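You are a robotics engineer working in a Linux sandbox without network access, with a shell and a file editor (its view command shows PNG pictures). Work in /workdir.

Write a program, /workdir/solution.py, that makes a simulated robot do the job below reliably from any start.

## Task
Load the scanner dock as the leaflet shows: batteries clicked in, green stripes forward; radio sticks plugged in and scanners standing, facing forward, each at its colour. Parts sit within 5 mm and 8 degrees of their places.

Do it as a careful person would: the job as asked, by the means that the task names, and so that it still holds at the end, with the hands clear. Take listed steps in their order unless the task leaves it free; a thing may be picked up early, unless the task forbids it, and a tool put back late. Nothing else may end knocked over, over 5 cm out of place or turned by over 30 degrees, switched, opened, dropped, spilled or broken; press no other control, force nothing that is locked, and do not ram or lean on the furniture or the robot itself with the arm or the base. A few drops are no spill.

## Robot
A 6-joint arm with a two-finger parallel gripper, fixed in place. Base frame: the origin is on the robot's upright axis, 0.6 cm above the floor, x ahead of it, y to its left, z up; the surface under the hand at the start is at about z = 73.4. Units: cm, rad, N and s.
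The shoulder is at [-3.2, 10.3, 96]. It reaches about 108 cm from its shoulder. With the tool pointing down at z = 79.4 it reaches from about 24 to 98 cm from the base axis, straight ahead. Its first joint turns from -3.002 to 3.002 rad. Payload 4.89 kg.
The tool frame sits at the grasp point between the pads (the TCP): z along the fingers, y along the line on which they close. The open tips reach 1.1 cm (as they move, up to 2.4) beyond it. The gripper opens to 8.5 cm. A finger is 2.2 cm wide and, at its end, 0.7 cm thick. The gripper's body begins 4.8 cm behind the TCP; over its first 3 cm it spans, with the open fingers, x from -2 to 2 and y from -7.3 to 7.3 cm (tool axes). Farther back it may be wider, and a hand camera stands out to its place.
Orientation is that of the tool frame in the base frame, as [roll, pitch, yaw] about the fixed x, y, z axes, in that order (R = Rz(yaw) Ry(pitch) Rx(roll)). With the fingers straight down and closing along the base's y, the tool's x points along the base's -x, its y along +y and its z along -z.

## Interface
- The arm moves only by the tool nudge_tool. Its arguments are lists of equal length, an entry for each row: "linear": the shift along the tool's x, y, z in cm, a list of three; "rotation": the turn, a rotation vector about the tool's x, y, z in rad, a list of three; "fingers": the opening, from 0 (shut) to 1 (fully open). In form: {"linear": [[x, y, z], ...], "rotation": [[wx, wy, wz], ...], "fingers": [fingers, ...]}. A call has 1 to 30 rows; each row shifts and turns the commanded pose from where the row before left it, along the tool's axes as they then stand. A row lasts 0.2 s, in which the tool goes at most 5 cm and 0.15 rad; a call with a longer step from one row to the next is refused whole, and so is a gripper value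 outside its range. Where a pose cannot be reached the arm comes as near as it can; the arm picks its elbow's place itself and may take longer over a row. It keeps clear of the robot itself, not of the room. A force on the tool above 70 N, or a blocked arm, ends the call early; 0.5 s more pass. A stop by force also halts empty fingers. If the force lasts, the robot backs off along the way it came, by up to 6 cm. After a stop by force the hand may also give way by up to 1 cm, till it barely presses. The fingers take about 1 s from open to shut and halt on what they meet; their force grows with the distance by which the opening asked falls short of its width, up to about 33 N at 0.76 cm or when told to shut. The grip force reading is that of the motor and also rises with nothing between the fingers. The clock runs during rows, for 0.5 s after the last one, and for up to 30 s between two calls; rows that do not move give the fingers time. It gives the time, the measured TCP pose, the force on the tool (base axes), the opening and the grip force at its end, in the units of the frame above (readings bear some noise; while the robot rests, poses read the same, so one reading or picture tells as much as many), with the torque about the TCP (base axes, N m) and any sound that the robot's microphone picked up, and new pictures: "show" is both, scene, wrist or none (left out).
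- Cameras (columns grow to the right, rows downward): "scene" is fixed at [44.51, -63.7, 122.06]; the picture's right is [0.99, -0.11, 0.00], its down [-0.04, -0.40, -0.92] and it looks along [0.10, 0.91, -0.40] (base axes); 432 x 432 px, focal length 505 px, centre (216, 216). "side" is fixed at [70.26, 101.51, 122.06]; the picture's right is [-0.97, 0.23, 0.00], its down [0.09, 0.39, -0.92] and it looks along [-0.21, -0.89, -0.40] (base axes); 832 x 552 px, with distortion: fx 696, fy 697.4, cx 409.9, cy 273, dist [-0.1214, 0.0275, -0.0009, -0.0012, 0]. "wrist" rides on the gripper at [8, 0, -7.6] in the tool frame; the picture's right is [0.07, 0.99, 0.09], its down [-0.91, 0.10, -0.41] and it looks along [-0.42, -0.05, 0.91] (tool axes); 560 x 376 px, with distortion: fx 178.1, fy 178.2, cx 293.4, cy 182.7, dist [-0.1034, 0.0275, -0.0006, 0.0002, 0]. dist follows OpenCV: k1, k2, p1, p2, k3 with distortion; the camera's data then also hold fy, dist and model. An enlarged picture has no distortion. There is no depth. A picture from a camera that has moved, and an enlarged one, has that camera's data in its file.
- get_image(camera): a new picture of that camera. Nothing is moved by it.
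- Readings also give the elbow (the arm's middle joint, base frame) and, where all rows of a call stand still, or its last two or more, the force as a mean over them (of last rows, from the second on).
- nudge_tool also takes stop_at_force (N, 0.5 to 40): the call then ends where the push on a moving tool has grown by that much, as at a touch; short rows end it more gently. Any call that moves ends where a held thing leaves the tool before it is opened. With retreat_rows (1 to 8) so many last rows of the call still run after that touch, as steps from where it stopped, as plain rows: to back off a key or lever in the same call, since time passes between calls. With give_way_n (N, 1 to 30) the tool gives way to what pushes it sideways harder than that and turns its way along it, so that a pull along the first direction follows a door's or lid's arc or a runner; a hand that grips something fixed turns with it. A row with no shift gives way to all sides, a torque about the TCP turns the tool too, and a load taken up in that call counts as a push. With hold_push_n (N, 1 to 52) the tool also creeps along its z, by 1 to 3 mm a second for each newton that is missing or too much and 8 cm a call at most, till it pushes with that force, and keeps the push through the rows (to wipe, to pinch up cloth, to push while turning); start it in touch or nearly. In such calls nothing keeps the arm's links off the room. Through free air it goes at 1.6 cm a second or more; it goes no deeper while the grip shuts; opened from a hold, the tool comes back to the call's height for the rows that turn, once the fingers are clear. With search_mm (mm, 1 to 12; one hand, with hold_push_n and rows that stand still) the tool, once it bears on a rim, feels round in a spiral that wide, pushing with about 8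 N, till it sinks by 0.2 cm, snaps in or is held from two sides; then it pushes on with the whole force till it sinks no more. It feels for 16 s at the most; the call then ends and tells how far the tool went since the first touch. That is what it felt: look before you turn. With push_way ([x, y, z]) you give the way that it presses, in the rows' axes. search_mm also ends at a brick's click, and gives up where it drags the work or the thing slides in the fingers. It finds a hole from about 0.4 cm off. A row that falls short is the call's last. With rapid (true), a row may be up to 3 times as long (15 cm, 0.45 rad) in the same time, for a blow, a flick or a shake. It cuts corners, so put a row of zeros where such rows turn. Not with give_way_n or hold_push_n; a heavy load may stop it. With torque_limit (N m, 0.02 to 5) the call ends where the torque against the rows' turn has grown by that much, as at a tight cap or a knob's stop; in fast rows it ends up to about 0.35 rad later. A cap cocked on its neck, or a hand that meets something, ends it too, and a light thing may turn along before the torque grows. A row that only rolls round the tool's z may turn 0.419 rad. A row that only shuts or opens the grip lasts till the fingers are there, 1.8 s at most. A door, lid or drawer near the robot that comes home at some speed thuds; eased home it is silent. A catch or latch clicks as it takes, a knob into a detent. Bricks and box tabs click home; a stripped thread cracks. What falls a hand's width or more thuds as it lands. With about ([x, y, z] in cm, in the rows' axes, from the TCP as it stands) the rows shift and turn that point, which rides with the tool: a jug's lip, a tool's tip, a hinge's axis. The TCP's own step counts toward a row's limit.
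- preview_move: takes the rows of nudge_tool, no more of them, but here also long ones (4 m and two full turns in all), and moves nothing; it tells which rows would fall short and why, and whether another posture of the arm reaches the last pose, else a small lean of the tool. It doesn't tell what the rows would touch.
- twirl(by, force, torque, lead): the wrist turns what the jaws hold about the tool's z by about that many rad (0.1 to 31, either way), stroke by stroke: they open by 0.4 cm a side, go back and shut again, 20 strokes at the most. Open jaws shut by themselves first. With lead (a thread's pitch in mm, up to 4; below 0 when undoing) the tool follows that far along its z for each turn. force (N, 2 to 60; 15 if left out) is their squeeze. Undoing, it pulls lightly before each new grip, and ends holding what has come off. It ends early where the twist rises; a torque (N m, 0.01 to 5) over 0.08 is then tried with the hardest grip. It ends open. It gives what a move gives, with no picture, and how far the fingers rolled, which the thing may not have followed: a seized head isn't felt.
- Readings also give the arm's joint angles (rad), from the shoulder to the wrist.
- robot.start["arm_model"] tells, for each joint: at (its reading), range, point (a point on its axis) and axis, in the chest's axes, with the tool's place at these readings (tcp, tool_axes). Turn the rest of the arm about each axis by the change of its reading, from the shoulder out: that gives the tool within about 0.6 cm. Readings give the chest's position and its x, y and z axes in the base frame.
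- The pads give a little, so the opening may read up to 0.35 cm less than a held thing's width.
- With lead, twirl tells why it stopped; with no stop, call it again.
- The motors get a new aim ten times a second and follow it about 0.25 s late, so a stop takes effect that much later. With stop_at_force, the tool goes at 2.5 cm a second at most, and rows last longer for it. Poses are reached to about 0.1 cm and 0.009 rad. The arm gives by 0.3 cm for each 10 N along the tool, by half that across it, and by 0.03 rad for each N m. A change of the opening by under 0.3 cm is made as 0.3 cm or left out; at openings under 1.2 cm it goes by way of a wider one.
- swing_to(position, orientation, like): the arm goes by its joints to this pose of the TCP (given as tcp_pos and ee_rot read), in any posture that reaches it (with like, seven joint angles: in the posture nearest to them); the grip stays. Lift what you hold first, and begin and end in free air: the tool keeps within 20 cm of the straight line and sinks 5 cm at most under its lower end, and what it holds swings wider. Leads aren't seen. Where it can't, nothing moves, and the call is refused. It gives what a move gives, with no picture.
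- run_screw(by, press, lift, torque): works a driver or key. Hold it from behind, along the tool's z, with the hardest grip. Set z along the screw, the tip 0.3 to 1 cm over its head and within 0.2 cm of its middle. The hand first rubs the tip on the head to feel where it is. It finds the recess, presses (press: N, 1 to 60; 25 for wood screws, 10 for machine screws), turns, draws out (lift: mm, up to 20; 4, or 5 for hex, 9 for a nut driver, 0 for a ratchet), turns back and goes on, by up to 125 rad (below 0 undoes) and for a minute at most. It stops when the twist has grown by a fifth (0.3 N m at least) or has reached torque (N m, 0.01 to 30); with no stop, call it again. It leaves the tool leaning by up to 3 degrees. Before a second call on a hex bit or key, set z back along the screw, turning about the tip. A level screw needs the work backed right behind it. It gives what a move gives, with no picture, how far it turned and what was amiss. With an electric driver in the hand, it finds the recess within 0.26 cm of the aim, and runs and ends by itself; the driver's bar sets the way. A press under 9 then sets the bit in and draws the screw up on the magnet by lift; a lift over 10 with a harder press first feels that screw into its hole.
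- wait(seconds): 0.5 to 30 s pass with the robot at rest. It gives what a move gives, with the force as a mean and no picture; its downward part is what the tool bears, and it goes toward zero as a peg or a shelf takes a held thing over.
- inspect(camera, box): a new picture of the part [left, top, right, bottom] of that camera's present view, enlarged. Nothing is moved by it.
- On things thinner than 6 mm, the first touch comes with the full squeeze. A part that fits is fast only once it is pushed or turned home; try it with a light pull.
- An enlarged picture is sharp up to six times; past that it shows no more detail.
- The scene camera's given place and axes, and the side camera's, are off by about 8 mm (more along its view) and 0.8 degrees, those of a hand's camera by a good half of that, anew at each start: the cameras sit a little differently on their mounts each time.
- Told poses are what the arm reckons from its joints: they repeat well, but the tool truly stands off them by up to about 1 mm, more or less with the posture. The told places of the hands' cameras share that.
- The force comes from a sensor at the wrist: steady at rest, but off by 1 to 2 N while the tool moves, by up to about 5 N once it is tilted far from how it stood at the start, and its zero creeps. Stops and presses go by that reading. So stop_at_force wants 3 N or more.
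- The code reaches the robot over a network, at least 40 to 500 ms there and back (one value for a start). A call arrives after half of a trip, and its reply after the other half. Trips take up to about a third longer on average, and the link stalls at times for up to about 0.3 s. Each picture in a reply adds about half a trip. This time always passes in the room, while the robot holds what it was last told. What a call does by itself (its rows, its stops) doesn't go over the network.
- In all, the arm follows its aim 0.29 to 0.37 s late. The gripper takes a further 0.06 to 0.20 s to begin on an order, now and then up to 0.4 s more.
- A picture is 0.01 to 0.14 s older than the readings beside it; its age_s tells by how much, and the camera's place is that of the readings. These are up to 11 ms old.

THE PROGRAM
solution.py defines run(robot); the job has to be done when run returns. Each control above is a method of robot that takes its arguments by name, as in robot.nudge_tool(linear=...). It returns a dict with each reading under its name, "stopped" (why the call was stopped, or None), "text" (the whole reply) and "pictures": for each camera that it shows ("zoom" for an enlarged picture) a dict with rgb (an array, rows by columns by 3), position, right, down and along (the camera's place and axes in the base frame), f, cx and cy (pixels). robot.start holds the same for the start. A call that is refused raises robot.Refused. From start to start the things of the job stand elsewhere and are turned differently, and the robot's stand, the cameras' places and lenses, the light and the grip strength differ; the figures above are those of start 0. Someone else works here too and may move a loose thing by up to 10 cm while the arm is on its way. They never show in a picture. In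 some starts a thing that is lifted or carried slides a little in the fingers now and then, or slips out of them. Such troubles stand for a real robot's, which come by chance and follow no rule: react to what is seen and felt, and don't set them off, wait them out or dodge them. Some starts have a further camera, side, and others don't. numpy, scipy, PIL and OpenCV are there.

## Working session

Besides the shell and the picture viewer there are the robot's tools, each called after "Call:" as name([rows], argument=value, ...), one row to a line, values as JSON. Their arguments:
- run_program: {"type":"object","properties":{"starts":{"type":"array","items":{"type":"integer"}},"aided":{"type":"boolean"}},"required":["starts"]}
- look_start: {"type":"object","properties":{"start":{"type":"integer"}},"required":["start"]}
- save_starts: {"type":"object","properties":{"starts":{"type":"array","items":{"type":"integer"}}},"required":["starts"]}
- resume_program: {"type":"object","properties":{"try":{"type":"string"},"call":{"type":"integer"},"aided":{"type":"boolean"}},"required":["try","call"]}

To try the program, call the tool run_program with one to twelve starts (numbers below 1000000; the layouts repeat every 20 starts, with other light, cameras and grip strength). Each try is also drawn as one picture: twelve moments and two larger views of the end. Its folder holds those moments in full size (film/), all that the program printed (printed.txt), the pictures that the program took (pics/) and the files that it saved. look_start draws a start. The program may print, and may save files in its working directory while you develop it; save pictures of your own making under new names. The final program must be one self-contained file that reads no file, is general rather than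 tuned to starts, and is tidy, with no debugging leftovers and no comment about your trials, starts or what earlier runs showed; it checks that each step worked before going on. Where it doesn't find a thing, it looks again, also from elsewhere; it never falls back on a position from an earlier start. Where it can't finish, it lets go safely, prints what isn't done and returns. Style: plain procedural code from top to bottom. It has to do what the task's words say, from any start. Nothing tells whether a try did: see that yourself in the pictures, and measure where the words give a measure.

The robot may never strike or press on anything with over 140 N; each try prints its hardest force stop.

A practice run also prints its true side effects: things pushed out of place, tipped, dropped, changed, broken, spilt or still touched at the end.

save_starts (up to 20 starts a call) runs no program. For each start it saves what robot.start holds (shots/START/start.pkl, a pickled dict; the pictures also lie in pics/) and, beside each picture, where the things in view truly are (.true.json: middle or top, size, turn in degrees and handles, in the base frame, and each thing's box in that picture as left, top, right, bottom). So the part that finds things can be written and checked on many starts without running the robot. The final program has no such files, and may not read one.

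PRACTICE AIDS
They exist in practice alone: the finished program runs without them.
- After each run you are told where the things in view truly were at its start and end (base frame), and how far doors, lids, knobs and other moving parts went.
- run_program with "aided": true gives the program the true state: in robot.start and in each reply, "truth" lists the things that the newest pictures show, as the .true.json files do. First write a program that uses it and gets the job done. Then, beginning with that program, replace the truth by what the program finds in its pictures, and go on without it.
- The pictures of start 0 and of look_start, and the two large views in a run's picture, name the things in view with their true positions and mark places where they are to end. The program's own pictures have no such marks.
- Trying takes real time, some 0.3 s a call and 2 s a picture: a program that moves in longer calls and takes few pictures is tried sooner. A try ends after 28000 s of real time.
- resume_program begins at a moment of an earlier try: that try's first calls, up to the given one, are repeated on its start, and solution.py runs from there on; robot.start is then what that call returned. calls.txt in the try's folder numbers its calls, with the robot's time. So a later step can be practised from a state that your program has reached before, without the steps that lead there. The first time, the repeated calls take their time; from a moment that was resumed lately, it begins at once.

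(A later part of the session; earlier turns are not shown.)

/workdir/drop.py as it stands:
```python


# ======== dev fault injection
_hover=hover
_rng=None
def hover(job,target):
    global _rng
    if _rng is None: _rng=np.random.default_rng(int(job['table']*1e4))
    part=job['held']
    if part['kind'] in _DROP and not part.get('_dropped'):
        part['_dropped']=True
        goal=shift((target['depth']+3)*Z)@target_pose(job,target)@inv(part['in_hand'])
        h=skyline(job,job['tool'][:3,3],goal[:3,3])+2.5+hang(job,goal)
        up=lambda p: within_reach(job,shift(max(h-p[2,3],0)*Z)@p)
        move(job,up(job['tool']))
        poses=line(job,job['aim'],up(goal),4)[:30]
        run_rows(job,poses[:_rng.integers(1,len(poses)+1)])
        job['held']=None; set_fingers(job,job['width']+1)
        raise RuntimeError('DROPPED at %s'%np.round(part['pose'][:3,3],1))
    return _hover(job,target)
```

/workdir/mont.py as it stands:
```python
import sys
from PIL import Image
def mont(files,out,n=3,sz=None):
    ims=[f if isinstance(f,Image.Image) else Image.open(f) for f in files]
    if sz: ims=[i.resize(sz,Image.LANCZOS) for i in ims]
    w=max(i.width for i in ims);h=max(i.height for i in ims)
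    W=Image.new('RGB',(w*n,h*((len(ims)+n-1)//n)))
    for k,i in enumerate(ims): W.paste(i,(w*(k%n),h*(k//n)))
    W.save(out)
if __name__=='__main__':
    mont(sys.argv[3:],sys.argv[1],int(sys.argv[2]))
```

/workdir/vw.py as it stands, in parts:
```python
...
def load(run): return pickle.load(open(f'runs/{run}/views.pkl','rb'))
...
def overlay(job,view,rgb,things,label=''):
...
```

View /workdir/runs/031_start79/film.png

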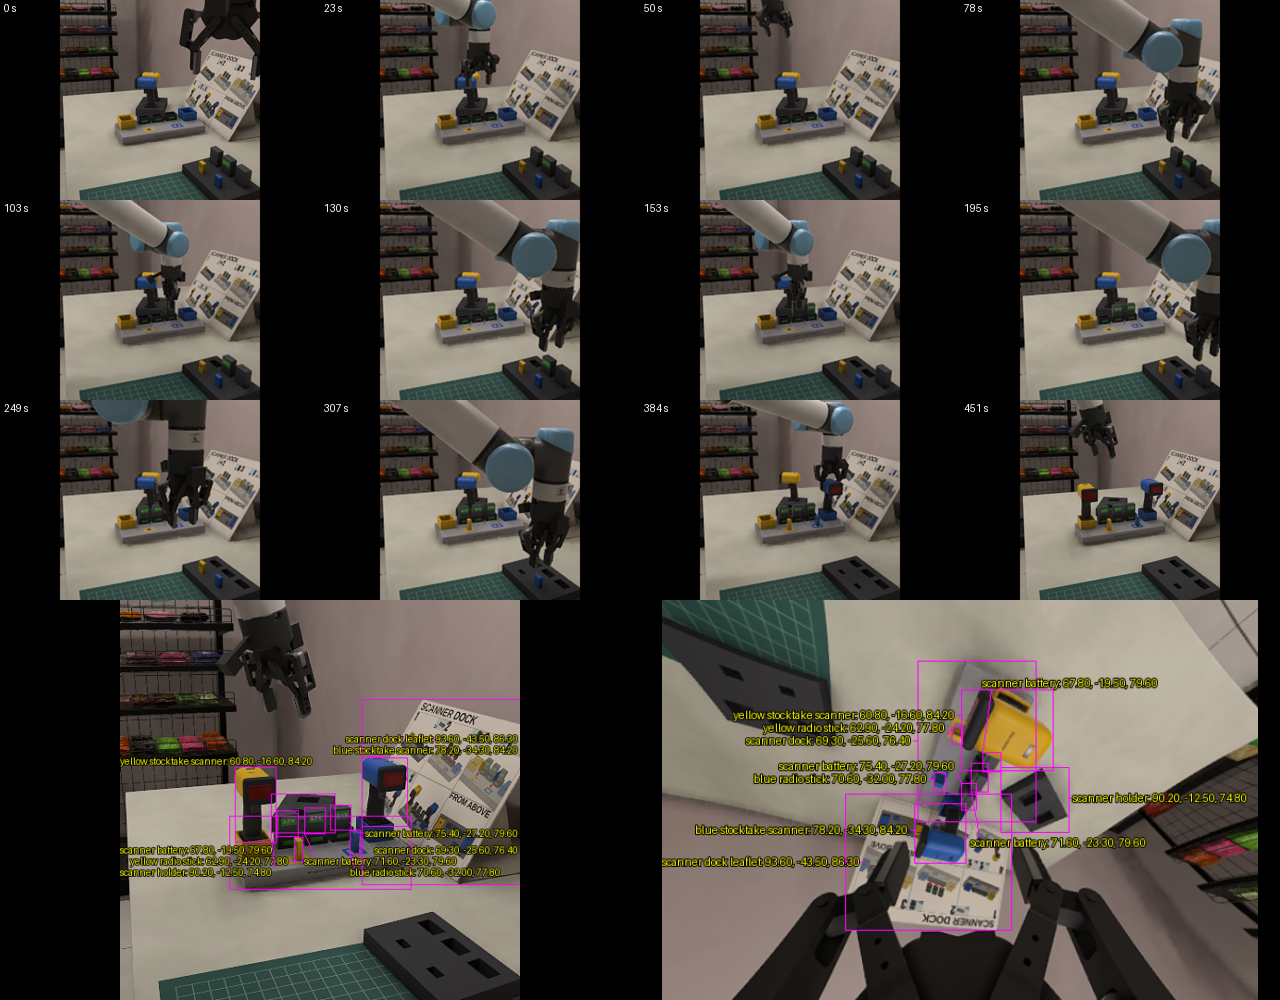

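```bash
cd /workdir && cp core.py core_031.py && (cat core.py drop.py dev.py; echo "_DROP=('battery','stick')"; echo "_pio=parts_in_order"; echo "parts_in_order=lambda job:[p for p in _pio(job) if p['kind'] in _DROP]") > solution.py
```

```text
(no output)
```

Call:
run_program(starts=[99,90,87,84,94,82], aided=true)

```text
start 99: the program ran to its end; ended at 1242 s after 638 calls; force stops 0; side effects: none; picture: runs/032_start99/film.png
truly, at the start (base frame, cm): scanner dock middle [69.3, -25.6, 76.3], turned -45.0 degrees; yellow stocktake scanner middle [94.2, -9.2, 81.5], turned -164.0 degrees; blue stocktake scanner middle [85.0, -11.9, 81.5], turned -164.0 degrees; scanner battery middle [51.2, -51.1, 76.9], turned 50.0 degrees; scanner battery middle [47.7, -55.2, 76.9], turned -130.0 degrees; scanner battery middle [44.2, -59.4, 76.9], turned 50.0 degrees; yellow radio stick middle [45.4, -48.7, 76.0], turned -130.0 degrees; blue radio stick middle [40.9, -54.1, 76.0], turned 51.0 degrees
truly, at the end (base frame, cm): scanner dock middle [69.3, -25.6, 76.3], turned -45.0 degrees; yellow stocktake scanner middle [94.2, -9.2, 81.5], turned -164.0 degrees; blue stocktake scanner middle [85.0, -11.9, 81.5], turned -164.0 degrees; scanner battery middle [75.4, -27.2, 79.6], turned -45.0 degrees; scanner battery middle [71.6, -23.3, 79.5], turned -46.0 degrees; scanner battery middle [67.8, -19.5, 79.5], turned -45.0 degrees; yellow radio stick middle [62.9, -24.2, 77.8], turned 45.0 degrees; blue radio stick middle [70.6, -32.0, 77.8], turned -136.0 degrees; scanner holder middle [90.2, -12.6, 74.7], turned -164.0 degrees; scanner dock leaflet middle [93.6, -43.5, 86.3], turned -137.0 degrees
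battery 1: DROPPED at [ 55.  -47.4  82.7]
battery 2: it slipped out of the fingers
battery 3: DROPPED at [ 51.5 -47.1  85.4]
yellow stick: DROPPED at [ 53.5 -37.5  85.4]
yellow stick: it slipped out of the fingers
blue stick: DROPPED at [ 54.4 -43.8  85.5]
blue stick: it slipped out of the fingers
All parts are seated in the dock.

start 90: the program ran to its end; ended at 1552 s after 708 calls; force stops 7, the hardest at 155 N; side effects: none; picture: runs/032_start90/film.png
truly, at the start (base frame, cm): scanner dock middle [62.7, 30.3, 77.8], turned -107.0 degrees; yellow stocktake scanner middle [63.4, 69.3, 83.0], turned -95.0 degrees; blue stocktake scanner middle [62.6, 59.7, 83.0], turned -95.0 degrees; scanner battery middle [61.5, 5.8, 78.4], turned 100.0 degrees; scanner battery middle [62.5, 0.5, 78.4], turned -80.0 degrees; scanner battery middle [63.4, -4.8, 78.4], turned -82.0 degrees; yellow radio stick middle [55.9, 2.8, 77.5], turned -76.0 degrees; blue radio stick middle [57.2, -4.0, 77.5], turned 105.0 degrees; battery holder middle [59.5, -0.1, 75.8], turned -80.0 degrees
truly, at the end (base frame, cm): scanner dock middle [62.7, 30.3, 77.8], turned -107.0 degrees; yellow stocktake scanner middle [63.4, 69.3, 83.0], turned -95.0 degrees; blue stocktake scanner middle [62.6, 59.7, 83.0], turned -95.0 degrees; scanner battery middle [64.2, 24.2, 81.0], turned -106.0 degrees; scanner battery middle [70.0, 19.1, 75.5], turned -106.0 degrees; scanner battery middle [70.9, 8.6, 75.5], turned -62.0 degrees; yellow radio stick middle [60.9, 36.6, 79.2], turned -16.0 degrees; blue radio stick middle [57.7, 26.1, 79.2], turned -17.0 degrees; scanner dock leaflet middle [87.1, 23.9, 87.7], turned -85.0 degrees; battery holder middle [59.7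, 0.0, 75.8], turned -79.0 degrees
battery 1: DROPPED at [66.4 30.5 84. ]
found no way to bring the battery 1 to its seat
battery 2: DROPPED at [66.2 27.  84.1]
battery 2: the arm was stopped in row 2: the force on the tool passed its limit at 155 N (the readings are from after the stop); the commanded pose is now the measured one
battery 2: the arm was stopped in row 1: the force on the tool passed its limit at 74 N (the readings are from after the stop); the commanded pose is now the measured one
battery 2: the arm was stopped in row 1: the force on the tool passed its limit at 74 N (the readings are from after the stop); the commanded pose is now the measured one
battery 2: the arm was stopped in row 1: the force on the tool passed its limit at 87 N (the readings are from after the stop); the commanded pose is now the measured one
battery 2: the arm was stopped in row 1: the force on the tool passed its limit at 79 N (the readings are from after the stop); the commanded pose is now the measured one
battery 2: the arm was stopped in row 2: the force on the tool passed its limit at 86 N (the readings are from after the stop); the commanded pose is now the measured one
battery 2: the arm was stopped in row 2: the force on the tool passed its limit at 77 N (the readings are from after the stop); the commanded pose is now the measured one
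found no way to bring the battery 2 to its seat
battery 3: DROPPED at [64.6  7.2 83.7]
yellow stick: DROPPED at [57.  10.5 86.7]
blue stick: DROPPED at [57.6 26.1 86.9]
blue stick: it slipped out of the fingers
Not done: battery 1, battery 2

start 87: the program ran to its end; ended at 2031 s after 960 calls; force stops 0; side effects: none; picture: runs/032_start87/film.png
truly, at the start (base frame, cm): scanner dock middle [59.3, -35.8, 76.5], turned -141.0 degrees; yellow stocktake scanner middle [90.3, -13.8, 81.8], turned -157.0 degrees; blue stocktake scanner middle [81.4, -17.5, 81.8], turned -157.0 degrees; scanner battery middle [41.1, -54.7, 77.1], turned -144.0 degrees; scanner battery middle [36.9, -58.0, 77.1], turned -143.0 degrees; scanner battery middle [32.7, -61.4, 77.1], turned 39.0 degrees; yellow radio stick middle [35.9, -51.2, 76.3], turned -141.0 degrees; blue radio stick middle [30.4, -55.5, 76.3], turned -141.0 degrees
truly, at the end (base frame, cm): scanner dock middle [59.3, -35.8, 76.5], turned -141.0 degrees; yellow stocktake scanner middle [90.3, -13.8, 81.8], turned -157.0 degrees; blue stocktake scanner middle [81.4, -17.5, 81.8], turned -157.0 degrees; scanner battery middle [65.5, -34.8, 79.7], turned -141.0 degrees; scanner battery middle [61.3, -38.2, 79.8], turned -141.0 degrees; scanner battery middle [57.2, -41.7, 79.7], turned -141.0 degrees; yellow radio stick middle [61.3, -29.5, 78.0], turned 129.0 degrees; blue radio stick middle [52.8, -36.5, 78.0], turned 129.0 degrees; scanner dock leaflet middle [71.3, -57.8, 86.5], turned -139.0 degrees; battery holder middle [34.9, -55.5, 74.5], turned -141.0 degrees
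battery 1: DROPPED at [ 46.4 -50.2  82.9]
battery 2: DROPPED at [ 39.7 -55.7  85.6]
battery 3: DROPPED at [ 36.7 -58.3  85.6]
yellow stick: DROPPED at [ 45.5 -42.7  85.6]
yellow stick: it would not go in
yellow stick: it would not go in
yellow stick: it would not go in
blue stick: DROPPED at [ 40.6 -46.7  85.7]
All parts are seated in the dock.

start 84: the program ran to its end; ended at 4799 s after 2212 calls; force stops 3, the hardest at 84 N; side effects: none; picture: runs/032_start84/film.png
truly, at the start (base frame, cm): scanner dock middle [70.2, -30.0, 76.8], turned -140.0 degrees; yellow stocktake scanner middle [89.4, -11.2, 82.1], turned -92.0 degrees; blue stocktake scanner middle [89.8, -1.6, 82.1], turned -92.0 degrees; scanner battery middle [54.0, -51.3, 77.4], turned 42.0 degrees; scanner battery middle [50.1, -54.9, 77.4], turned -138.0 degrees; scanner battery middle [46.1, -58.5, 77.4], turned 42.0 degrees; yellow radio stick middle [48.6, -48.1, 76.6], turned 44.0 degrees; blue radio stick middle [43.4, -52.8, 76.6], turned 43.0 degrees; battery holder middle [48.0, -52.7, 74.8], turned -138.0 degrees
truly, at the end (base frame, cm): scanner dock middle [70.2, -30.1, 76.8], turned -139.0 degrees; yellow stocktake scanner middle [89.4, -11.2, 82.1], turned -92.0 degrees; blue stocktake scanner middle [89.8, -1.6, 82.1], turned -92.0 degrees; scanner battery middle [63.1, -32.1, 77.7], turned -2.0 degrees; scanner battery middle [76.4, -29.0, 80.0], turned -140.0 degrees; scanner battery middle [68.2, -36.0, 80.0], turned -140.0 degrees; yellow radio stick middle [68.3, -29.9, 77.3], turned 106.0 degrees; blue radio stick middle [42.0, -54.2, 76.6], turned 43.0 degrees; scanner dock leaflet middle [84.8, -48.8, 86.8], turned -134.0 degrees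; battery holder middle [46.7, -54.1, 74.8], turned -138.0 degrees
y 1: it is no longer where it was seen
battery 1: it is no longer where it was seen
battery 1: it is no longer where it was seen
battery 1: it is no longer where it was seen
battery 1: it is no longer where it was seen
battery 1: it is no longer where it was seen
battery 1: it is no longer where it was seen
battery 2: DROPPED at [ 68.2 -36.   83. ]
battery 2: the fingers did not close on it properly (opening 5.95 cm)
battery 2: the fingers did not close on it properly (opening 6.0 cm)
battery 2: the fingers did not close on it properly (opening 6.0 cm)
battery 3: DROPPED at [ 56.6 -48.1  85.9]
battery 3: the fingers did not close on it properly (opening 0.0 cm)
battery 3: it is no longer where it was seen
battery 3: it is no longer where it was seen
battery 3: it is no longer where it was seen
battery 3: it is no longer where it was seen
battery 3: it is no longer where it was seen
battery 3: it is no longer where it was seen
battery 3: it is no longer where it was seen
yellow stick: DROPPED at [ 66.1 -29.7  85.9]
yellow stick: the fingers did not close on it properly (opening 0.0 cm)
yellow stick: the fingers did not close on it properly (opening 7.39 cm)
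yellow stick: the fingers did not close on it properly (opening 7.37 cm)
yellow stick: the fingers did not close on it properly (opening 7.37 cm)
yellow stick: the fingers did not close on it properly (opening 7.37 cm)
yellow stick: the fingers did not close on it properly (opening 4.08 cm)
yellow stick: the fingers did not close on it properly (opening 3.96 cm)
yellow stick: the fingers did not close on it properly (opening 7.32 cm)
yellow stick: the fingers did not close on it properly (opening 7.32 cm)
yellow stick: the fingers did not close on it properly (opening 7.37 cm)
blue stick: DROPPED at [ 60.2 -34.4  85.8]
blue stick: the arm did not reach its goal
blue stick: it would not go in
blue stick: the arm was stopped in row 1: the force on the tool passed its limit at 83 N (the readings are from after the stop); the commanded pose is now the measured one
blue stick: it would not go in
blue stick: the arm was stopped in row 1: the force on the tool passed its limit at 84 N (the readings are from after the stop); the commanded pose is now the measured one
blue stick: it would not go in
blue stick: the arm was stopped in row 1: the force on the tool passed its limit at 70 N (the readings are from after the stop); the commanded pose is now the measured one
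Not done: battery 1, blue stick, yellow stick

start 94: the program ran to its end; ended at 2101 s after 971 calls; force stops 0; side effects: none; picture: runs/032_start94/film.png
truly, at the start (base frame, cm): scanner dock middle [78.1, -26.8, 77.7], turned -122.0 degrees; yellow stocktake scanner middle [94.9, -10.4, 83.0], turned -124.0 degrees; blue stocktake scanner middle [100.3, -2.4, 83.0], turned -125.0 degrees; scanner battery middle [62.9, -51.1, 78.3], turned 43.0 degrees; scanner battery middle [58.9, -54.7, 78.3], turned -137.0 degrees; scanner battery middle [55.0, -58.4, 78.3], turned 43.0 degrees; yellow radio stick middle [52.3, -52.7, 77.5], turned 43.0 degrees; blue radio stick middle [57.4, -47.9, 77.5], turned 43.0 degrees; duster middle [17.9, -72.0, 76.5], its own corners [[15.5, -72.8, 74.7], [21.0, -83.5, 74.7], [26.9, -59.8, 75.0], [5.5, -62.6, 74.9]], 37% lying open
truly, at the end (base frame, cm): scanner dock middle [78.1, -26.8, 77.7], turned -122.0 degrees; yellow stocktake scanner middle [94.9, -10.4, 83.0], turned -124.0 degrees; blue stocktake scanner middle [100.3, -2.4, 83.0], turned -125.0 degrees; scanner battery middle [83.7, -23.9, 81.0], turned -122.0 degrees; scanner battery middle [78.0, -33.1, 81.0], turned -122.0 degrees; scanner battery middle [73.3, -36.1, 82.0], turned 129.0 degrees; yellow radio stick middle [78.0, -20.2, 79.2], turned 148.0 degrees; blue radio stick middle [72.2, -29.5, 79.2], turned -32.0 degrees; scanner dock leaflet middle [90.8, -49.3, 87.7], turned -123.0 degrees; battery holder middle [56.9, -52.6, 75.7], turned -137.0 degrees; scanner holder middle [99.3, -7.6, 76.1], turned -124.0 degrees
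battery 2: DROPPED at [ 63.6 -49.3  84.2]
battery 3: DROPPED at [ 71.  -39.1  86.7]
could not find the battery 3
battery 1: DROPPED at [ 68.4 -44.   86.8]
yellow stick: DROPPED at [ 69.6 -31.1  86.8]
yellow stick: it would not go in
blue stick: DROPPED at [ 60.5 -44.4  86.8]
blue stick: the fingers did not close on it properly (opening 4.03 cm)
blue stick: the fingers did not close on it properly (opening 4.03 cm)
blue stick: the fingers did not close on it properly (opening 4.0 cm)
blue stick: the fingers did not close on it properly (opening 4.03 cm)
blue stick: the fingers did not close on it properly (opening 3.15 cm)
Not done: battery 3

start 82: the program ran to its end; ended at 2102 s after 925 calls; force stops 0; side effects: none; picture: runs/032_start82/film.png
truly, at the start (base frame, cm): scanner dock middle [71.4, -26.6, 78.2], turned -124.0 degrees; yellow stocktake scanner middle [88.4, 0.3, 83.4], turned -119.0 degrees; blue stocktake scanner middle [83.7, -8.1, 83.4], turned -119.0 degrees; scanner battery middle [56.3, -45.8, 78.8], turned 64.0 degrees; scanner battery middle [53.9, -50.7, 78.8], turned -116.0 degrees; scanner battery middle [51.6, -55.6, 78.8], turned 64.0 degrees; yellow radio stick middle [50.1, -44.9, 77.9], turned -113.0 degrees; blue radio stick middle [47.0, -51.2, 77.9], turned -116.0 degrees; battery holder middle [51.2, -49.4, 76.2], turned -116.0 degrees
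truly, at the end (base frame, cm): scanner dock middle [71.3, -26.8, 78.2], turned -124.0 degrees; yellow stocktake scanner middle [88.4, 0.3, 83.4], turned -119.0 degrees; blue stocktake scanner middle [83.7, -8.1, 83.4], turned -119.0 degrees; scanner battery middle [70.9, -33.1, 81.4], turned -124.0 degrees; scanner battery middle [77.0, -24.1, 81.4], turned -124.0 degrees; scanner battery middle [66.4, -37.5, 81.1], turned 146.0 degrees; yellow radio stick middle [71.4, -20.2, 79.6], turned -34.0 degrees; blue radio stick middle [65.3, -29.4, 79.6], turned -34.0 degrees; battery holder middle [51.2, -49.4, 76.2], turned -116.0 degrees; scanner dock leaflet middle [96.3, -39.0, 88.1], turned -128.0 degrees; scanner holder middle [87.9, -4.9, 76.6], turned -119.0 degrees
battery 1: DROPPED at [ 71.9 -29.4  84.7]
battery 2: DROPPED at [ 71.6 -31.3  87.2]
battery 2: the fingers did not close on it properly (opening 0.0 cm)
could not find the battery 2
battery 3: DROPPED at [ 64.4 -39.7  87.1]
battery 3: it would not go in
yellow stick: DROPPED at [ 71.4 -20.1  87.2]
blue stick: DROPPED at [ 56.2 -40.3  87.3]
Not done: battery 2
```

```bash
cd /workdir && grep -v hold_push runs/032_start90/out.txt | sed -n 8,42p | cut -c1-230
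```

```text
  76.9 find tray False [0.27, 0.36] pic12 sup[0.06] 
  85.9 find tray False [None, None] pic13 sup[] 
  93.3 find tray False [None, None] pic14 sup[] 
  99.9 find tray False [None, None] pic15 sup[] 
 115.2 find tray True [0.7, None, 0.73, 0.45] pic17 sup[0.89, 0.9] [5.950e+01 1.000e-02 7.569e+01] yaw -79.4 tilt 0.0 ERR [ 0.    0.11 -0.11] yaw 0.6 truetilt 0
 124.0 examine battery 1 True True pic19 sup[0.76, 0.79] [61.47  5.85 78.32] yaw 100.8 tilt 1.5 ERR [-0.03  0.05 -0.08] yaw 0.8 truetilt 0 seat 18.78 2.664
 124.0    plan pitch 0 width 2.0 open 4.4 dock [-5.4  3.2  3.2] [[37.2, 1.2, 0.0, 0.0], [21.5, -1.0, 0.0, 0.0]]
 135.8    picked pic20 sup[0.81] 2.01 [ 0.01 -0.    6.1 ] [-0.  0.]
 146.4 PRINT battery 1: DROPPED at [66.4 30.5 84. ]
 150.6 examine battery 1 True False pic22 sup[0.4, '..', 0.62] [65.79 30.15 77.38] yaw -119.7 tilt 19.6 ERR [ 4.09  0.65 -2.82] yaw -28.7 truetilt 115 seat 3.58 0.424
 150.6 PRINT found no way to bring the battery 1 to its seat
 187.9 examine battery 2 True True pic24 sup[0.74, '..', 0.75] [62.43  0.46 78.34] yaw -79.4 tilt 0.7 ERR [-0.07 -0.04 -0.06] yaw 0.6 truetilt 0 seat 24.00 0.474
 187.9    plan pitch 0 width 2.0 open 4.4 dock [-5.4  3.2  3.2] [[36.3, -2.0, 0.0, 0.0], [21.5, -1.0, 0.0, 0.0]]
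 204.3    picked pic25 sup[0.81] 2.01 [0.04 0.   5.97] [ 0.1 -0. ]
 213.2 PRINT battery 2: DROPPED at [66.2 27.  84.1]
 217.3 examine battery 2 False True pic27 sup[0.62, '..', 0.73] [66.17 27.02 77.69] yaw -100.4 tilt 0.1 ERR [ 4.47 -2.48 -2.51] yaw -9.4 truetilt 115 seat 4.71 0.107
 223.5 fallen 4 0.58 pic29 sup[0.86, '..', 0.96] ['[68.54 19.41 75.43] yaw -106.8 tilt 94.2 ERR [-2.16  0.71 -0.07] yaw 0.2 truetilt 90'] cpu 74
 259.4 examine battery 2 True False pic31 sup[0.57, '..', 0.61] [68.48 19.34 75.41] yaw -106.9 tilt 90.0 ERR [-2.22  0.64 -0.09] yaw 0.1 truetilt 90 seat 9.82 1.571
 259.4    plan pitch 90 width 3.6 open 6.0 dock [-2.3 -0.9  4.2] [[28.0, 0.4, 0.0, 0.0], [31.1, -0.2, 0.0, 0.0]]
 301.1    picked pic32 sup[0.81] 3.6 [-3.88 -0.    1.73] [57.3  0. ]
 307.0    grip pic33 sup[] [-3.88 -0.    1.73] [57.3  0. ] [59.44 31.35 81.53] yaw -61.3 tilt 90.0 ERR [-1.96 -0.95  0.03] yaw -0.3 truetilt 90
 307.0    hover pic33 sup[] [62.58 30.39 77.69] yaw -106.5 tilt 0.0 ERR [-0.12  0.09 -0.11] yaw 0.5 truetilt 0
 310.3       rows {} [58.88, 31.17, 81.69] [-1.1, -1.1, 0.3] 3.6 ['stops so far: 1, the hardest at 155 N', 'stopped in row 2: the force on the tool passed its limit at 155 N (the readings are from after the stop); the commanded po
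 311.6       rows {} [58.83, 31.17, 86.53] [-0.8, -0.8, -0.4] 3.6 ['stops so far: 1, the hardest at 155 N'] [ 1.29 17.34] h=9.42
 313.9       rows {} [67.87, 19.43, 86.51] [-0.6, -0.6, -0.7] 3.6 ['stops so far: 1, the hardest at 155 N'] [ 0.02 -0.11] h=9.39
 314.9       rows {} [67.88, 19.54, 85.2] [-0.2, -1.1, -0.5] 3.6 ['stops so far: 1, the hardest at 155 N'] [0.05 0.03] h=8.08
 316.1       rows {} [67.87, 19.53, 86.42] [0.1, -0.9, -0.8] 3.6 ['stops so far: 1, the hardest at 155 N'] [0.05 0.02] h=9.30
 317.4       rows {} [67.97, 19.5, 80.17] [-0.3, -1.1, -0.1] 3.6 ['stops so far: 1, the hardest at 155 N'] [-0.05  0.02] h=3.05
 317.4    grip pic34 sup[] [-3.88 -0.    1.58] [57.3  0. ] [68.53 19.33 78.6 ] yaw -106.7 tilt 90.2 ERR [-2.17  0.63  0.1 ] yaw 0.3 truetilt 87
 317.4    hover pic34 sup[] [62.58 30.39 77.69] yaw -106.5 tilt 0.0 ERR [-0.12  0.09 -0.11] yaw 0.5 truetilt 0
 319.0       rows {} [67.95, 19.51, 79.48] [-0.6, -1.2, -0.2] 3.6 ['stops so far: 1, the hardest at 155 N'] [-0.02 -0.  ] h=2.47
 320.0       rows {} [67.94, 19.5, 78.02] [-0.4, -0.6, -0.3] 3.6 ['stops so far: 1, the hardest at 155 N'] [-0.02  0.01] h=1.04
 322.2       rows {'stop_at_force': 5} [67.94, 19.46, 77.25] [-0.2, -0.5, 0.5] 3.6 ['stops so far: 1, the hardest at 155 N', 'TOUCH'] [-0.03 -0.03] h=0.27
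 322.2    inserted False h=0.27
 324.1       rows {} [67.94, 19.46, 77.25] [-0.1, -1.1, 0.3] 5.98 ['stops so far: 1, the hardest at 155 N'] 
```

```bash
cd /workdir && python vw.py 032_start90 21:23 22:23 30:32 31:32 32:33 33:34
```

```text
(no output)
```

View /workdir/v.png

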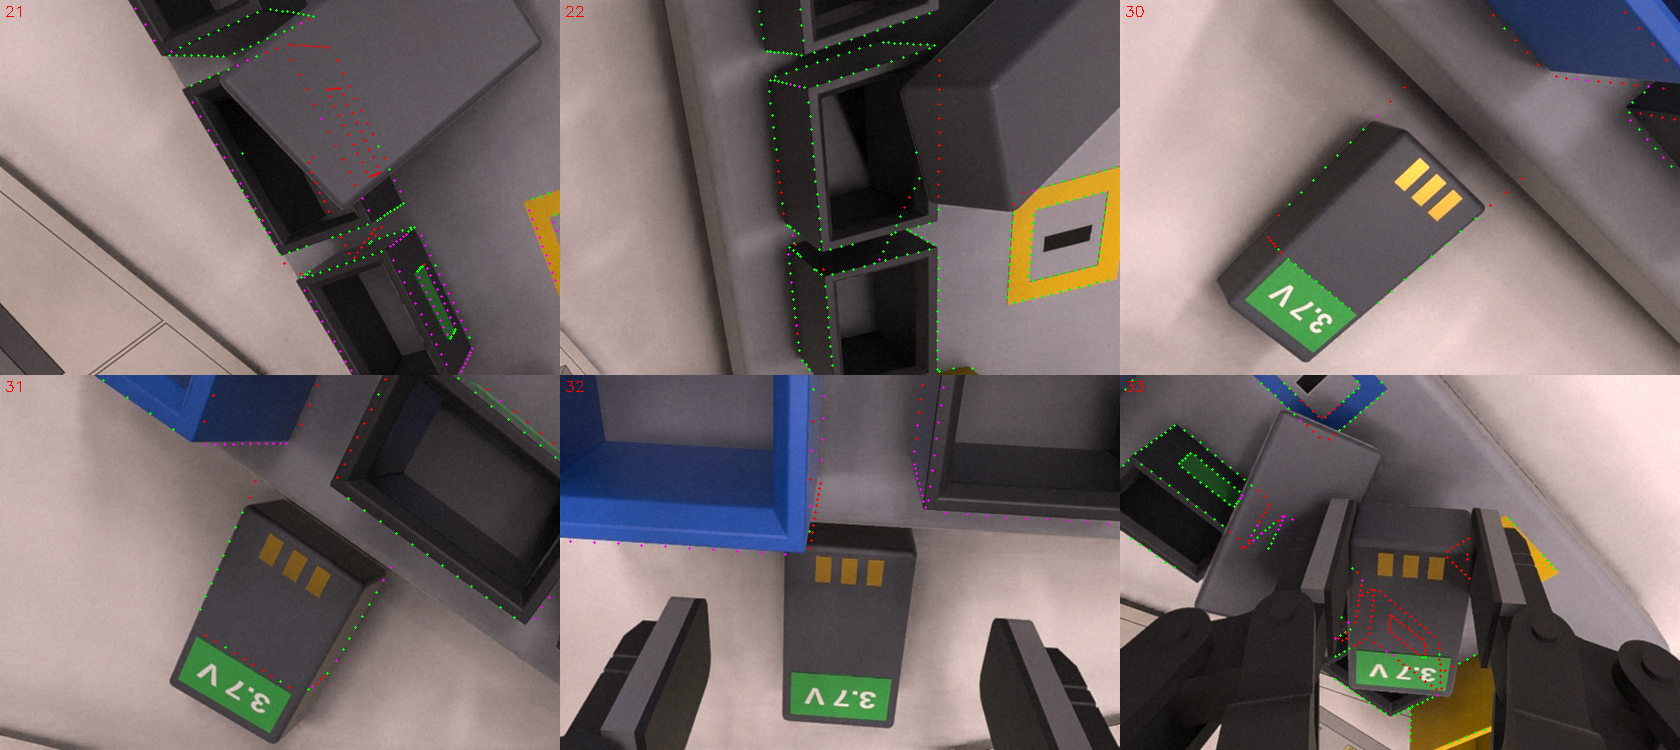

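```bash
cd /workdir && f(){ grep -v " rows " runs/032_start$1/out.txt | awk -v a=$2 -v b=$3 '$1>=a && $1<=b' | cut -c1-${4:-200}; }; grep -n "PRINT" runs/032_start84/out.txt | head -4 | cut -c1-120; f 84 60 420 | head -16; echo; grep "PRINT" runs/032_start94/out.txt | head -3 | cut -c1-120;  grep -A22 "battery 3: DROPPED" runs/032_start94/out.txt | cut -c1-200; echo; grep -A16 "battery 2: DROPPED" runs/032_start82/out.txt | cut -c1-200
```

```text
12: 107.0 PRINT battery 1: DROPPED at [ 73.8 -31.6  83.2]
38: 565.0 PRINT battery 1: it is no longer where it was seen
41: 615.4 PRINT battery 1: it is no longer where it was seen
44: 661.8 PRINT battery 1: it is no longer where it was seen
  65.0 find holder True [0.42, 0.79, 0.3, 0.72] pic12 sup[0.95, 0.91] [91.64 -6.5  75.22] yaw -92.4 tilt 0.0 ERR [ 0.04 -0.    0.02] yaw -0.4 truetilt 0
  78.5 examine battery 1 True True pic14 sup[0.89, 0.88] [ 54.07 -51.25  77.44] yaw 42.0 tilt 0.4 ERR [0.07 0.05 0.04] yaw -0.0 truetilt 0 seat 21.01 3.112
  78.5    plan pitch 0 width 2.0 open 4.4 dock [-5.4  3.2  3.2] [[22.0, 1.4, 0.0, 0.0], [15.9, -1.3, 0.0, 0.0]]
  94.8    picked pic15 sup[0.92] 1.99 [-0.06  0.    6.05] [-0.1 -0. ]
 107.0 PRINT battery 1: DROPPED at [ 73.8 -31.6  83.2]
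 114.1 examine battery 1 False True pic17 sup[0.46, '..', 0.48] [ 73.8  -31.61  76.82] yaw -161.0 tilt 0.1 ERR [ 8.7   2.29 -2.58] yaw -177.0 truetilt 115 seat 3.63 0.372
 120.1 fallen 4 0.47 pic19 sup[0.81, '..', 0.92] ['[ 80.82 -46.37  74.85] yaw -64.1 tilt 77.8 ERR [ 15.72 -12.47  -4.55] yaw -80.1 truetilt 115', '[ 80.43 -45.9   75.65] yaw -121.8 tilt 67.4 ERR [ 15.
 159.4 examine battery 1 False True pic21 sup[0.24, '..', 0.43] [ 80.82 -46.37  74.85] yaw -64.1 tilt 77.8 ERR [ 15.72 -12.47  -4.55] yaw -80.1 truetilt 115 seat 17.17 1.823
 172.9 examine battery 1 False True pic23 sup[0.4, '..', 0.42] [ 80.43 -45.9   75.65] yaw -121.8 tilt 67.4 ERR [ 15.33 -12.    -3.75] yaw -137.8 truetilt 115 seat 16.40 1.193
 181.6 fallen 4 0.4 pic25 sup[0.79, '..', 0.94] ['[ 36.85 -41.76  74.55] yaw 134.1 tilt 91.5 ERR [-13.25  13.14  -2.85] yaw -87.9 truetilt 0'] cpu 77
 217.4 examine battery 1 False True pic27 sup[0.49, '..', 0.59] [ 36.85 -41.76  74.55] yaw 134.1 tilt 91.5 ERR [-13.25  13.14  -2.85] yaw -87.9 truetilt 0 seat 34.65 2.047
 225.7 fallen 4 0.36 pic29 sup[0.8, '..', 0.94] [] cpu 101
 255.4 fallen 4 0.43 pic31 sup[0.78, '..', 0.93] ['[ 41.76 -44.43  76.73] yaw -133.4 tilt 177.9 ERR [-8.34 10.47 -0.67] yaw 4.6 truetilt 0', '[ 41.73 -43.28  76.66] yaw -44.4 tilt 2.0 ERR [-8.37 11.62
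 292.0 examine battery 1 False True pic33 sup[0.33, '..', 0.43] [ 41.76 -44.43  76.73] yaw -133.4 tilt 177.9 ERR [-8.34 10.47 -0.67] yaw 4.6 truetilt 0 seat 27.98 3.109
 299.4 examine battery 1 False True pic35 sup[0.39, '..', 0.49] [ 41.73 -43.28  76.66] yaw -44.4 tilt 2.0 ERR [-8.37 11.62 -0.74] yaw 93.6 truetilt 0 seat 27.68 1.663
 308.5 examine battery 1 False True pic37 sup[0.45, '..', 0.54] [ 37.94 -45.    75.26] yaw 71.3 tilt 87.5 ERR [-12.16   9.9   -2.14] yaw -150.7 truetilt 0 seat 33.40 2.061

  88.3 PRINT battery 2: DROPPED at [ 63.6 -49.3  84.2]
 328.6 PRINT battery 3: DROPPED at [ 71.  -39.1  86.7]
1072.4 PRINT could not find the battery 3
 328.6 PRINT battery 3: DROPPED at [ 71.  -39.1  86.7]
 335.3 examine battery 3 False True pic40 sup[0.37, '..', 0.37] [ 71.02 -39.15  77.77] yaw 151.5 tilt 0.3 ERR [-2.28 -3.05 -4.23] yaw 22.5 truetilt 90 seat 14.85 1.510
 340.1 fallen 4 0.42 pic42 sup[0.73, '..', 0.94] ['[ 79.71 -57.48  78.16] yaw 50.1 tilt 170.5 ERR [16.81 -6.38 -0.14] yaw 7.1 truetilt 0', '[ 78.7  -59.63  76.23] yaw 158.0 tilt 88.5 ERR [15.8  -8.53 
 379.6 examine battery 3 False True pic44 sup[0.34, '..', 0.44] [ 79.71 -57.48  78.16] yaw 50.1 tilt 170.5 ERR [16.81 -6.38 -0.14] yaw 7.1 truetilt 0 seat 29.16 2.997
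 393.1 examine battery 3 False True pic46 sup[0.4, '..', 0.48] [ 78.7  -59.63  76.23] yaw 158.0 tilt 88.5 ERR [15.8  -8.53 -2.07] yaw 115.0 truetilt 0 seat 34.19 1.550
 402.0 examine battery 3 False True pic48 sup[0.23, '..', 0.34] [ 79.58 -61.26  76.92] yaw 63.8 tilt 74.8 ERR [ 16.68 -10.16  -1.38] yaw 20.8 truetilt 0 seat 33.06 2.936
 410.5 fallen 4 0.35 pic50 sup[0.85, '..', 0.93] [] cpu 139
 429.2 fallen 4 0.33 pic52 sup[0.85, '..', 0.9] [] cpu 159
 455.9 fallen 4 0.49 pic54 sup[0.7, '..', 0.95] [] cpu 182
 483.8 fallen 4 0.46 pic56 sup[0.83, '..', 0.87] ['[ 85.01 -49.53  76.47] yaw -127.4 tilt 70.8 ERR [  7.01 -16.43  -4.53] yaw -5.4 truetilt 0'] cpu 213
 525.4 examine battery 3 False True pic58 sup[0.16, '..', 0.4] [ 85.01 -49.53  76.47] yaw -127.4 tilt 70.8 ERR [  7.01 -16.43  -4.53] yaw -5.4 truetilt 0 seat 23.82 1.256
 534.3 fallen 4 0.5 pic60 sup[0.64, '..', 0.94] ['[ 86.32 -45.85  77.33] yaw 16.1 tilt 70.4 ERR [  8.32 -12.75  -3.67] yaw 138.1 truetilt 0', '[ 84.79 -46.98  77.67] yaw -116.7 tilt 62.9 ERR [  6.79 -
 572.1 examine battery 3 False True pic62 sup[0.26, '..', 0.46] [ 86.32 -45.85  77.33] yaw 16.1 tilt 70.4 ERR [  8.32 -12.75  -3.67] yaw 138.1 truetilt 0 seat 18.58 2.682
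 586.0 examine battery 3 False True pic64 sup[0.21, '..', 0.44] [ 84.79 -46.98  77.67] yaw -116.7 tilt 62.9 ERR [  6.79 -13.88  -3.33] yaw 5.3 truetilt 0 seat 21.38 1.101
 599.1 examine battery 3 False True pic66 sup[0.39, '..', 0.41] [ 87.78 -46.22  75.6 ] yaw -40.6 tilt 95.6 ERR [  9.78 -13.12  -5.4 ] yaw 81.4 truetilt 0 seat 19.80 2.122
 605.6 fallen 4 0.47 pic68 sup[0.79, '..', 0.79] ['[ 83.85 -46.99  78.45] yaw -128.8 tilt 65.6 ERR [  5.85 -13.89  -2.55] yaw -6.8 truetilt 0', '[ 79.5 -57.3  78.1] yaw -124.8 tilt 4.0 ERR [16.6 -6.2 
 641.4 examine battery 3 False True pic70 sup[0.23, '..', 0.53] [ 83.85 -46.99  78.45] yaw -128.8 tilt 65.6 ERR [  5.85 -13.89  -2.55] yaw -6.8 truetilt 0 seat 21.01 1.146
 652.8 examine battery 3 False True pic72 sup[0.25, '..', 0.51] [ 79.5 -57.3  78.1] yaw -124.8 tilt 4.0 ERR [16.6 -6.2 -0.2] yaw -167.8 truetilt 0 seat 29.19 0.085
 660.7 examine battery 3 False True pic74 sup[0.23, '..', 0.5] [ 85.76 -46.81  76.64] yaw 154.1 tilt 65.2 ERR [  7.76 -13.71  -4.36] yaw -83.9 truetilt 0 seat 21.36 1.742
 660.7 fallen 9 0.51 pic74 sup[0.79, '..', 0.76] ['[ 78.65 -58.84  77.65] yaw 7.2 tilt 54.3 ERR [15.75 -7.74 -0.65] yaw -35.8 truetilt 0', '[ 77.9  -59.44  78.14] yaw -1.3 tilt 33.5 ERR [15.   -8.34 -
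 702.2 examine battery 3 False True pic76 sup[0.15, '..', 0.35] [ 78.65 -58.84  77.65] yaw 7.2 tilt 54.3 ERR [15.75 -7.74 -0.65] yaw -35.8 truetilt 0 seat 30.58 2.474
 715.4 examine battery 3 False True pic78 sup[0.21, '..', 0.34] [ 77.9  -59.44  78.14] yaw -1.3 tilt 33.5 ERR [15.   -8.34 -0.16] yaw -44.3 truetilt 0 seat 31.76 2.098
 728.4 examine battery 3 False True pic80 sup[0.21, '..', 0.5] [ 79.33 -61.35  77.56] yaw -129.9 tilt 51.9 ERR [ 16.43 -10.25  -0.74] yaw -172.9 truetilt 0 seat 34.68 0.910

 274.6 PRINT battery 2: DROPPED at [ 71.6 -31.3  87.2]
 285.4 examine battery 2 False True pic35 sup[0.67, '..', 0.68] [ 71.6  -31.32  78.23] yaw -122.7 tilt 0.3 ERR [ 0.5   1.58 -3.17] yaw 1.3 truetilt 0 seat 5.00 0.020
 292.5 fallen 4 0.55 pic37 sup[0.85, '..', 0.97] ['[ 55.76 -46.67  79.79] yaw 81.0 tilt 78.3 ERR [4.16 8.93 0.99] yaw 17.0 truetilt 0', '[ 55.59 -46.98  79.25] yaw 130.0 tilt 90.5 ERR [3.99 8.62 0.45]
 329.0 examine battery 2 False True pic39 sup[0.17, '..', 0.46] [ 55.76 -46.67  79.79] yaw 81.0 tilt 78.3 ERR [4.16 8.93 0.99] yaw 17.0 truetilt 0 seat 25.97 2.991
 333.2 examine battery 2 False True pic41 sup[0.33, '..', 0.37] [ 55.59 -46.98  79.25] yaw 130.0 tilt 90.5 ERR [3.99 8.62 0.45] yaw 66.0 truetilt 0 seat 29.42 1.582
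 338.3 examine battery 2 False True pic43 sup[0.37, '..', 0.43] [ 55.59 -46.94  80.12] yaw -125.1 tilt 74.5 ERR [3.99 8.66 1.32] yaw 170.9 truetilt 0 seat 29.26 1.305
 345.2 fallen 4 0.49 pic45 sup[0.93, '..', 0.88] [] cpu 139
 373.9 fallen 4 0.36 pic47 sup[0.88, '..', 0.92] [] cpu 163
 404.3 fallen 4 0.44 pic49 sup[0.86, '..', 0.95] ['[ 55.54 -46.06  79.82] yaw 97.4 tilt 74.3 ERR [3.94 9.54 1.02] yaw 33.4 truetilt 0'] cpu 201
 440.6 examine battery 2 False True pic51 sup[0.39, '..', 0.53] [ 55.54 -46.06  79.82] yaw 97.4 tilt 74.3 ERR [3.94 9.54 1.02] yaw 33.4 truetilt 0 seat 25.74 2.930
 448.6 fallen 4 0.45 pic53 sup[0.88, '..', 0.86] ['[ 87.73 -34.67  78.82] yaw -126.6 tilt 70.7 ERR [16.63 -1.77 -2.58] yaw -2.6 truetilt 0', '[ 89.05 -34.89  77.61] yaw 144.4 tilt 68.4 ERR [17.95 -1.9
 488.4 examine battery 2 False True pic55 sup[0.28, '..', 0.52] [ 87.73 -34.67  78.82] yaw -126.6 tilt 70.7 ERR [16.63 -1.77 -2.58] yaw -2.6 truetilt 0 seat 15.24 1.237
 497.9 examine battery 2 False True pic57 sup[0.19, '..', 0.47] [ 89.05 -34.89  77.61] yaw 144.4 tilt 68.4 ERR [17.95 -1.99 -3.79] yaw -91.6 truetilt 0 seat 16.75 1.883
 507.6 fallen 4 0.45 pic59 sup[0.8, '..', 0.88] ['[ 81.79 -43.57  78.24] yaw 48.4 tilt 5.9 ERR [ 10.69 -10.67  -3.16] yaw 172.4 truetilt 0', '[ 82.6  -42.64  77.64] yaw -73.5 tilt 77.4 ERR [11.5  -9.7
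 546.0 examine battery 2 False True pic61 sup[0.44, '..', 0.52] [ 81.79 -43.57  78.24] yaw 48.4 tilt 5.9 ERR [ 10.69 -10.67  -3.16] yaw 172.4 truetilt 0 seat 17.31 3.002
 561.0 examine battery 2 True False pic63 sup[0.41, '..', 0.66] [ 81.24 -43.45  80.  ] yaw -38.3 tilt 92.0 ERR [ 10.14 -10.55  -1.4 ] yaw 85.7 truetilt 0 seat 18.31 1.640
 561.0    plan pitch 0 width 6.6 open 8.5 dock [ 3.3 -3.2  5. ] [[5.4, 0.1, 0.0, 7.1], [36.6, 0.0, 0.0, 0.0]]
```

```bash
cd /workdir && python - <<'EOF'
from vw import *
ims=[]
for run,idx in (('032_start84',(17,18,19)),('032_start94',(40,41,42)),('032_start82',(35,36,37))):
    P=load(run)
    for i in idx: ims.append(overlay(None,None,P[i][0]['rgb'],[],run[-2:]+':'+str(i)))
mont(ims,'v.png',3)
EOF
```

```text
(no output)
```

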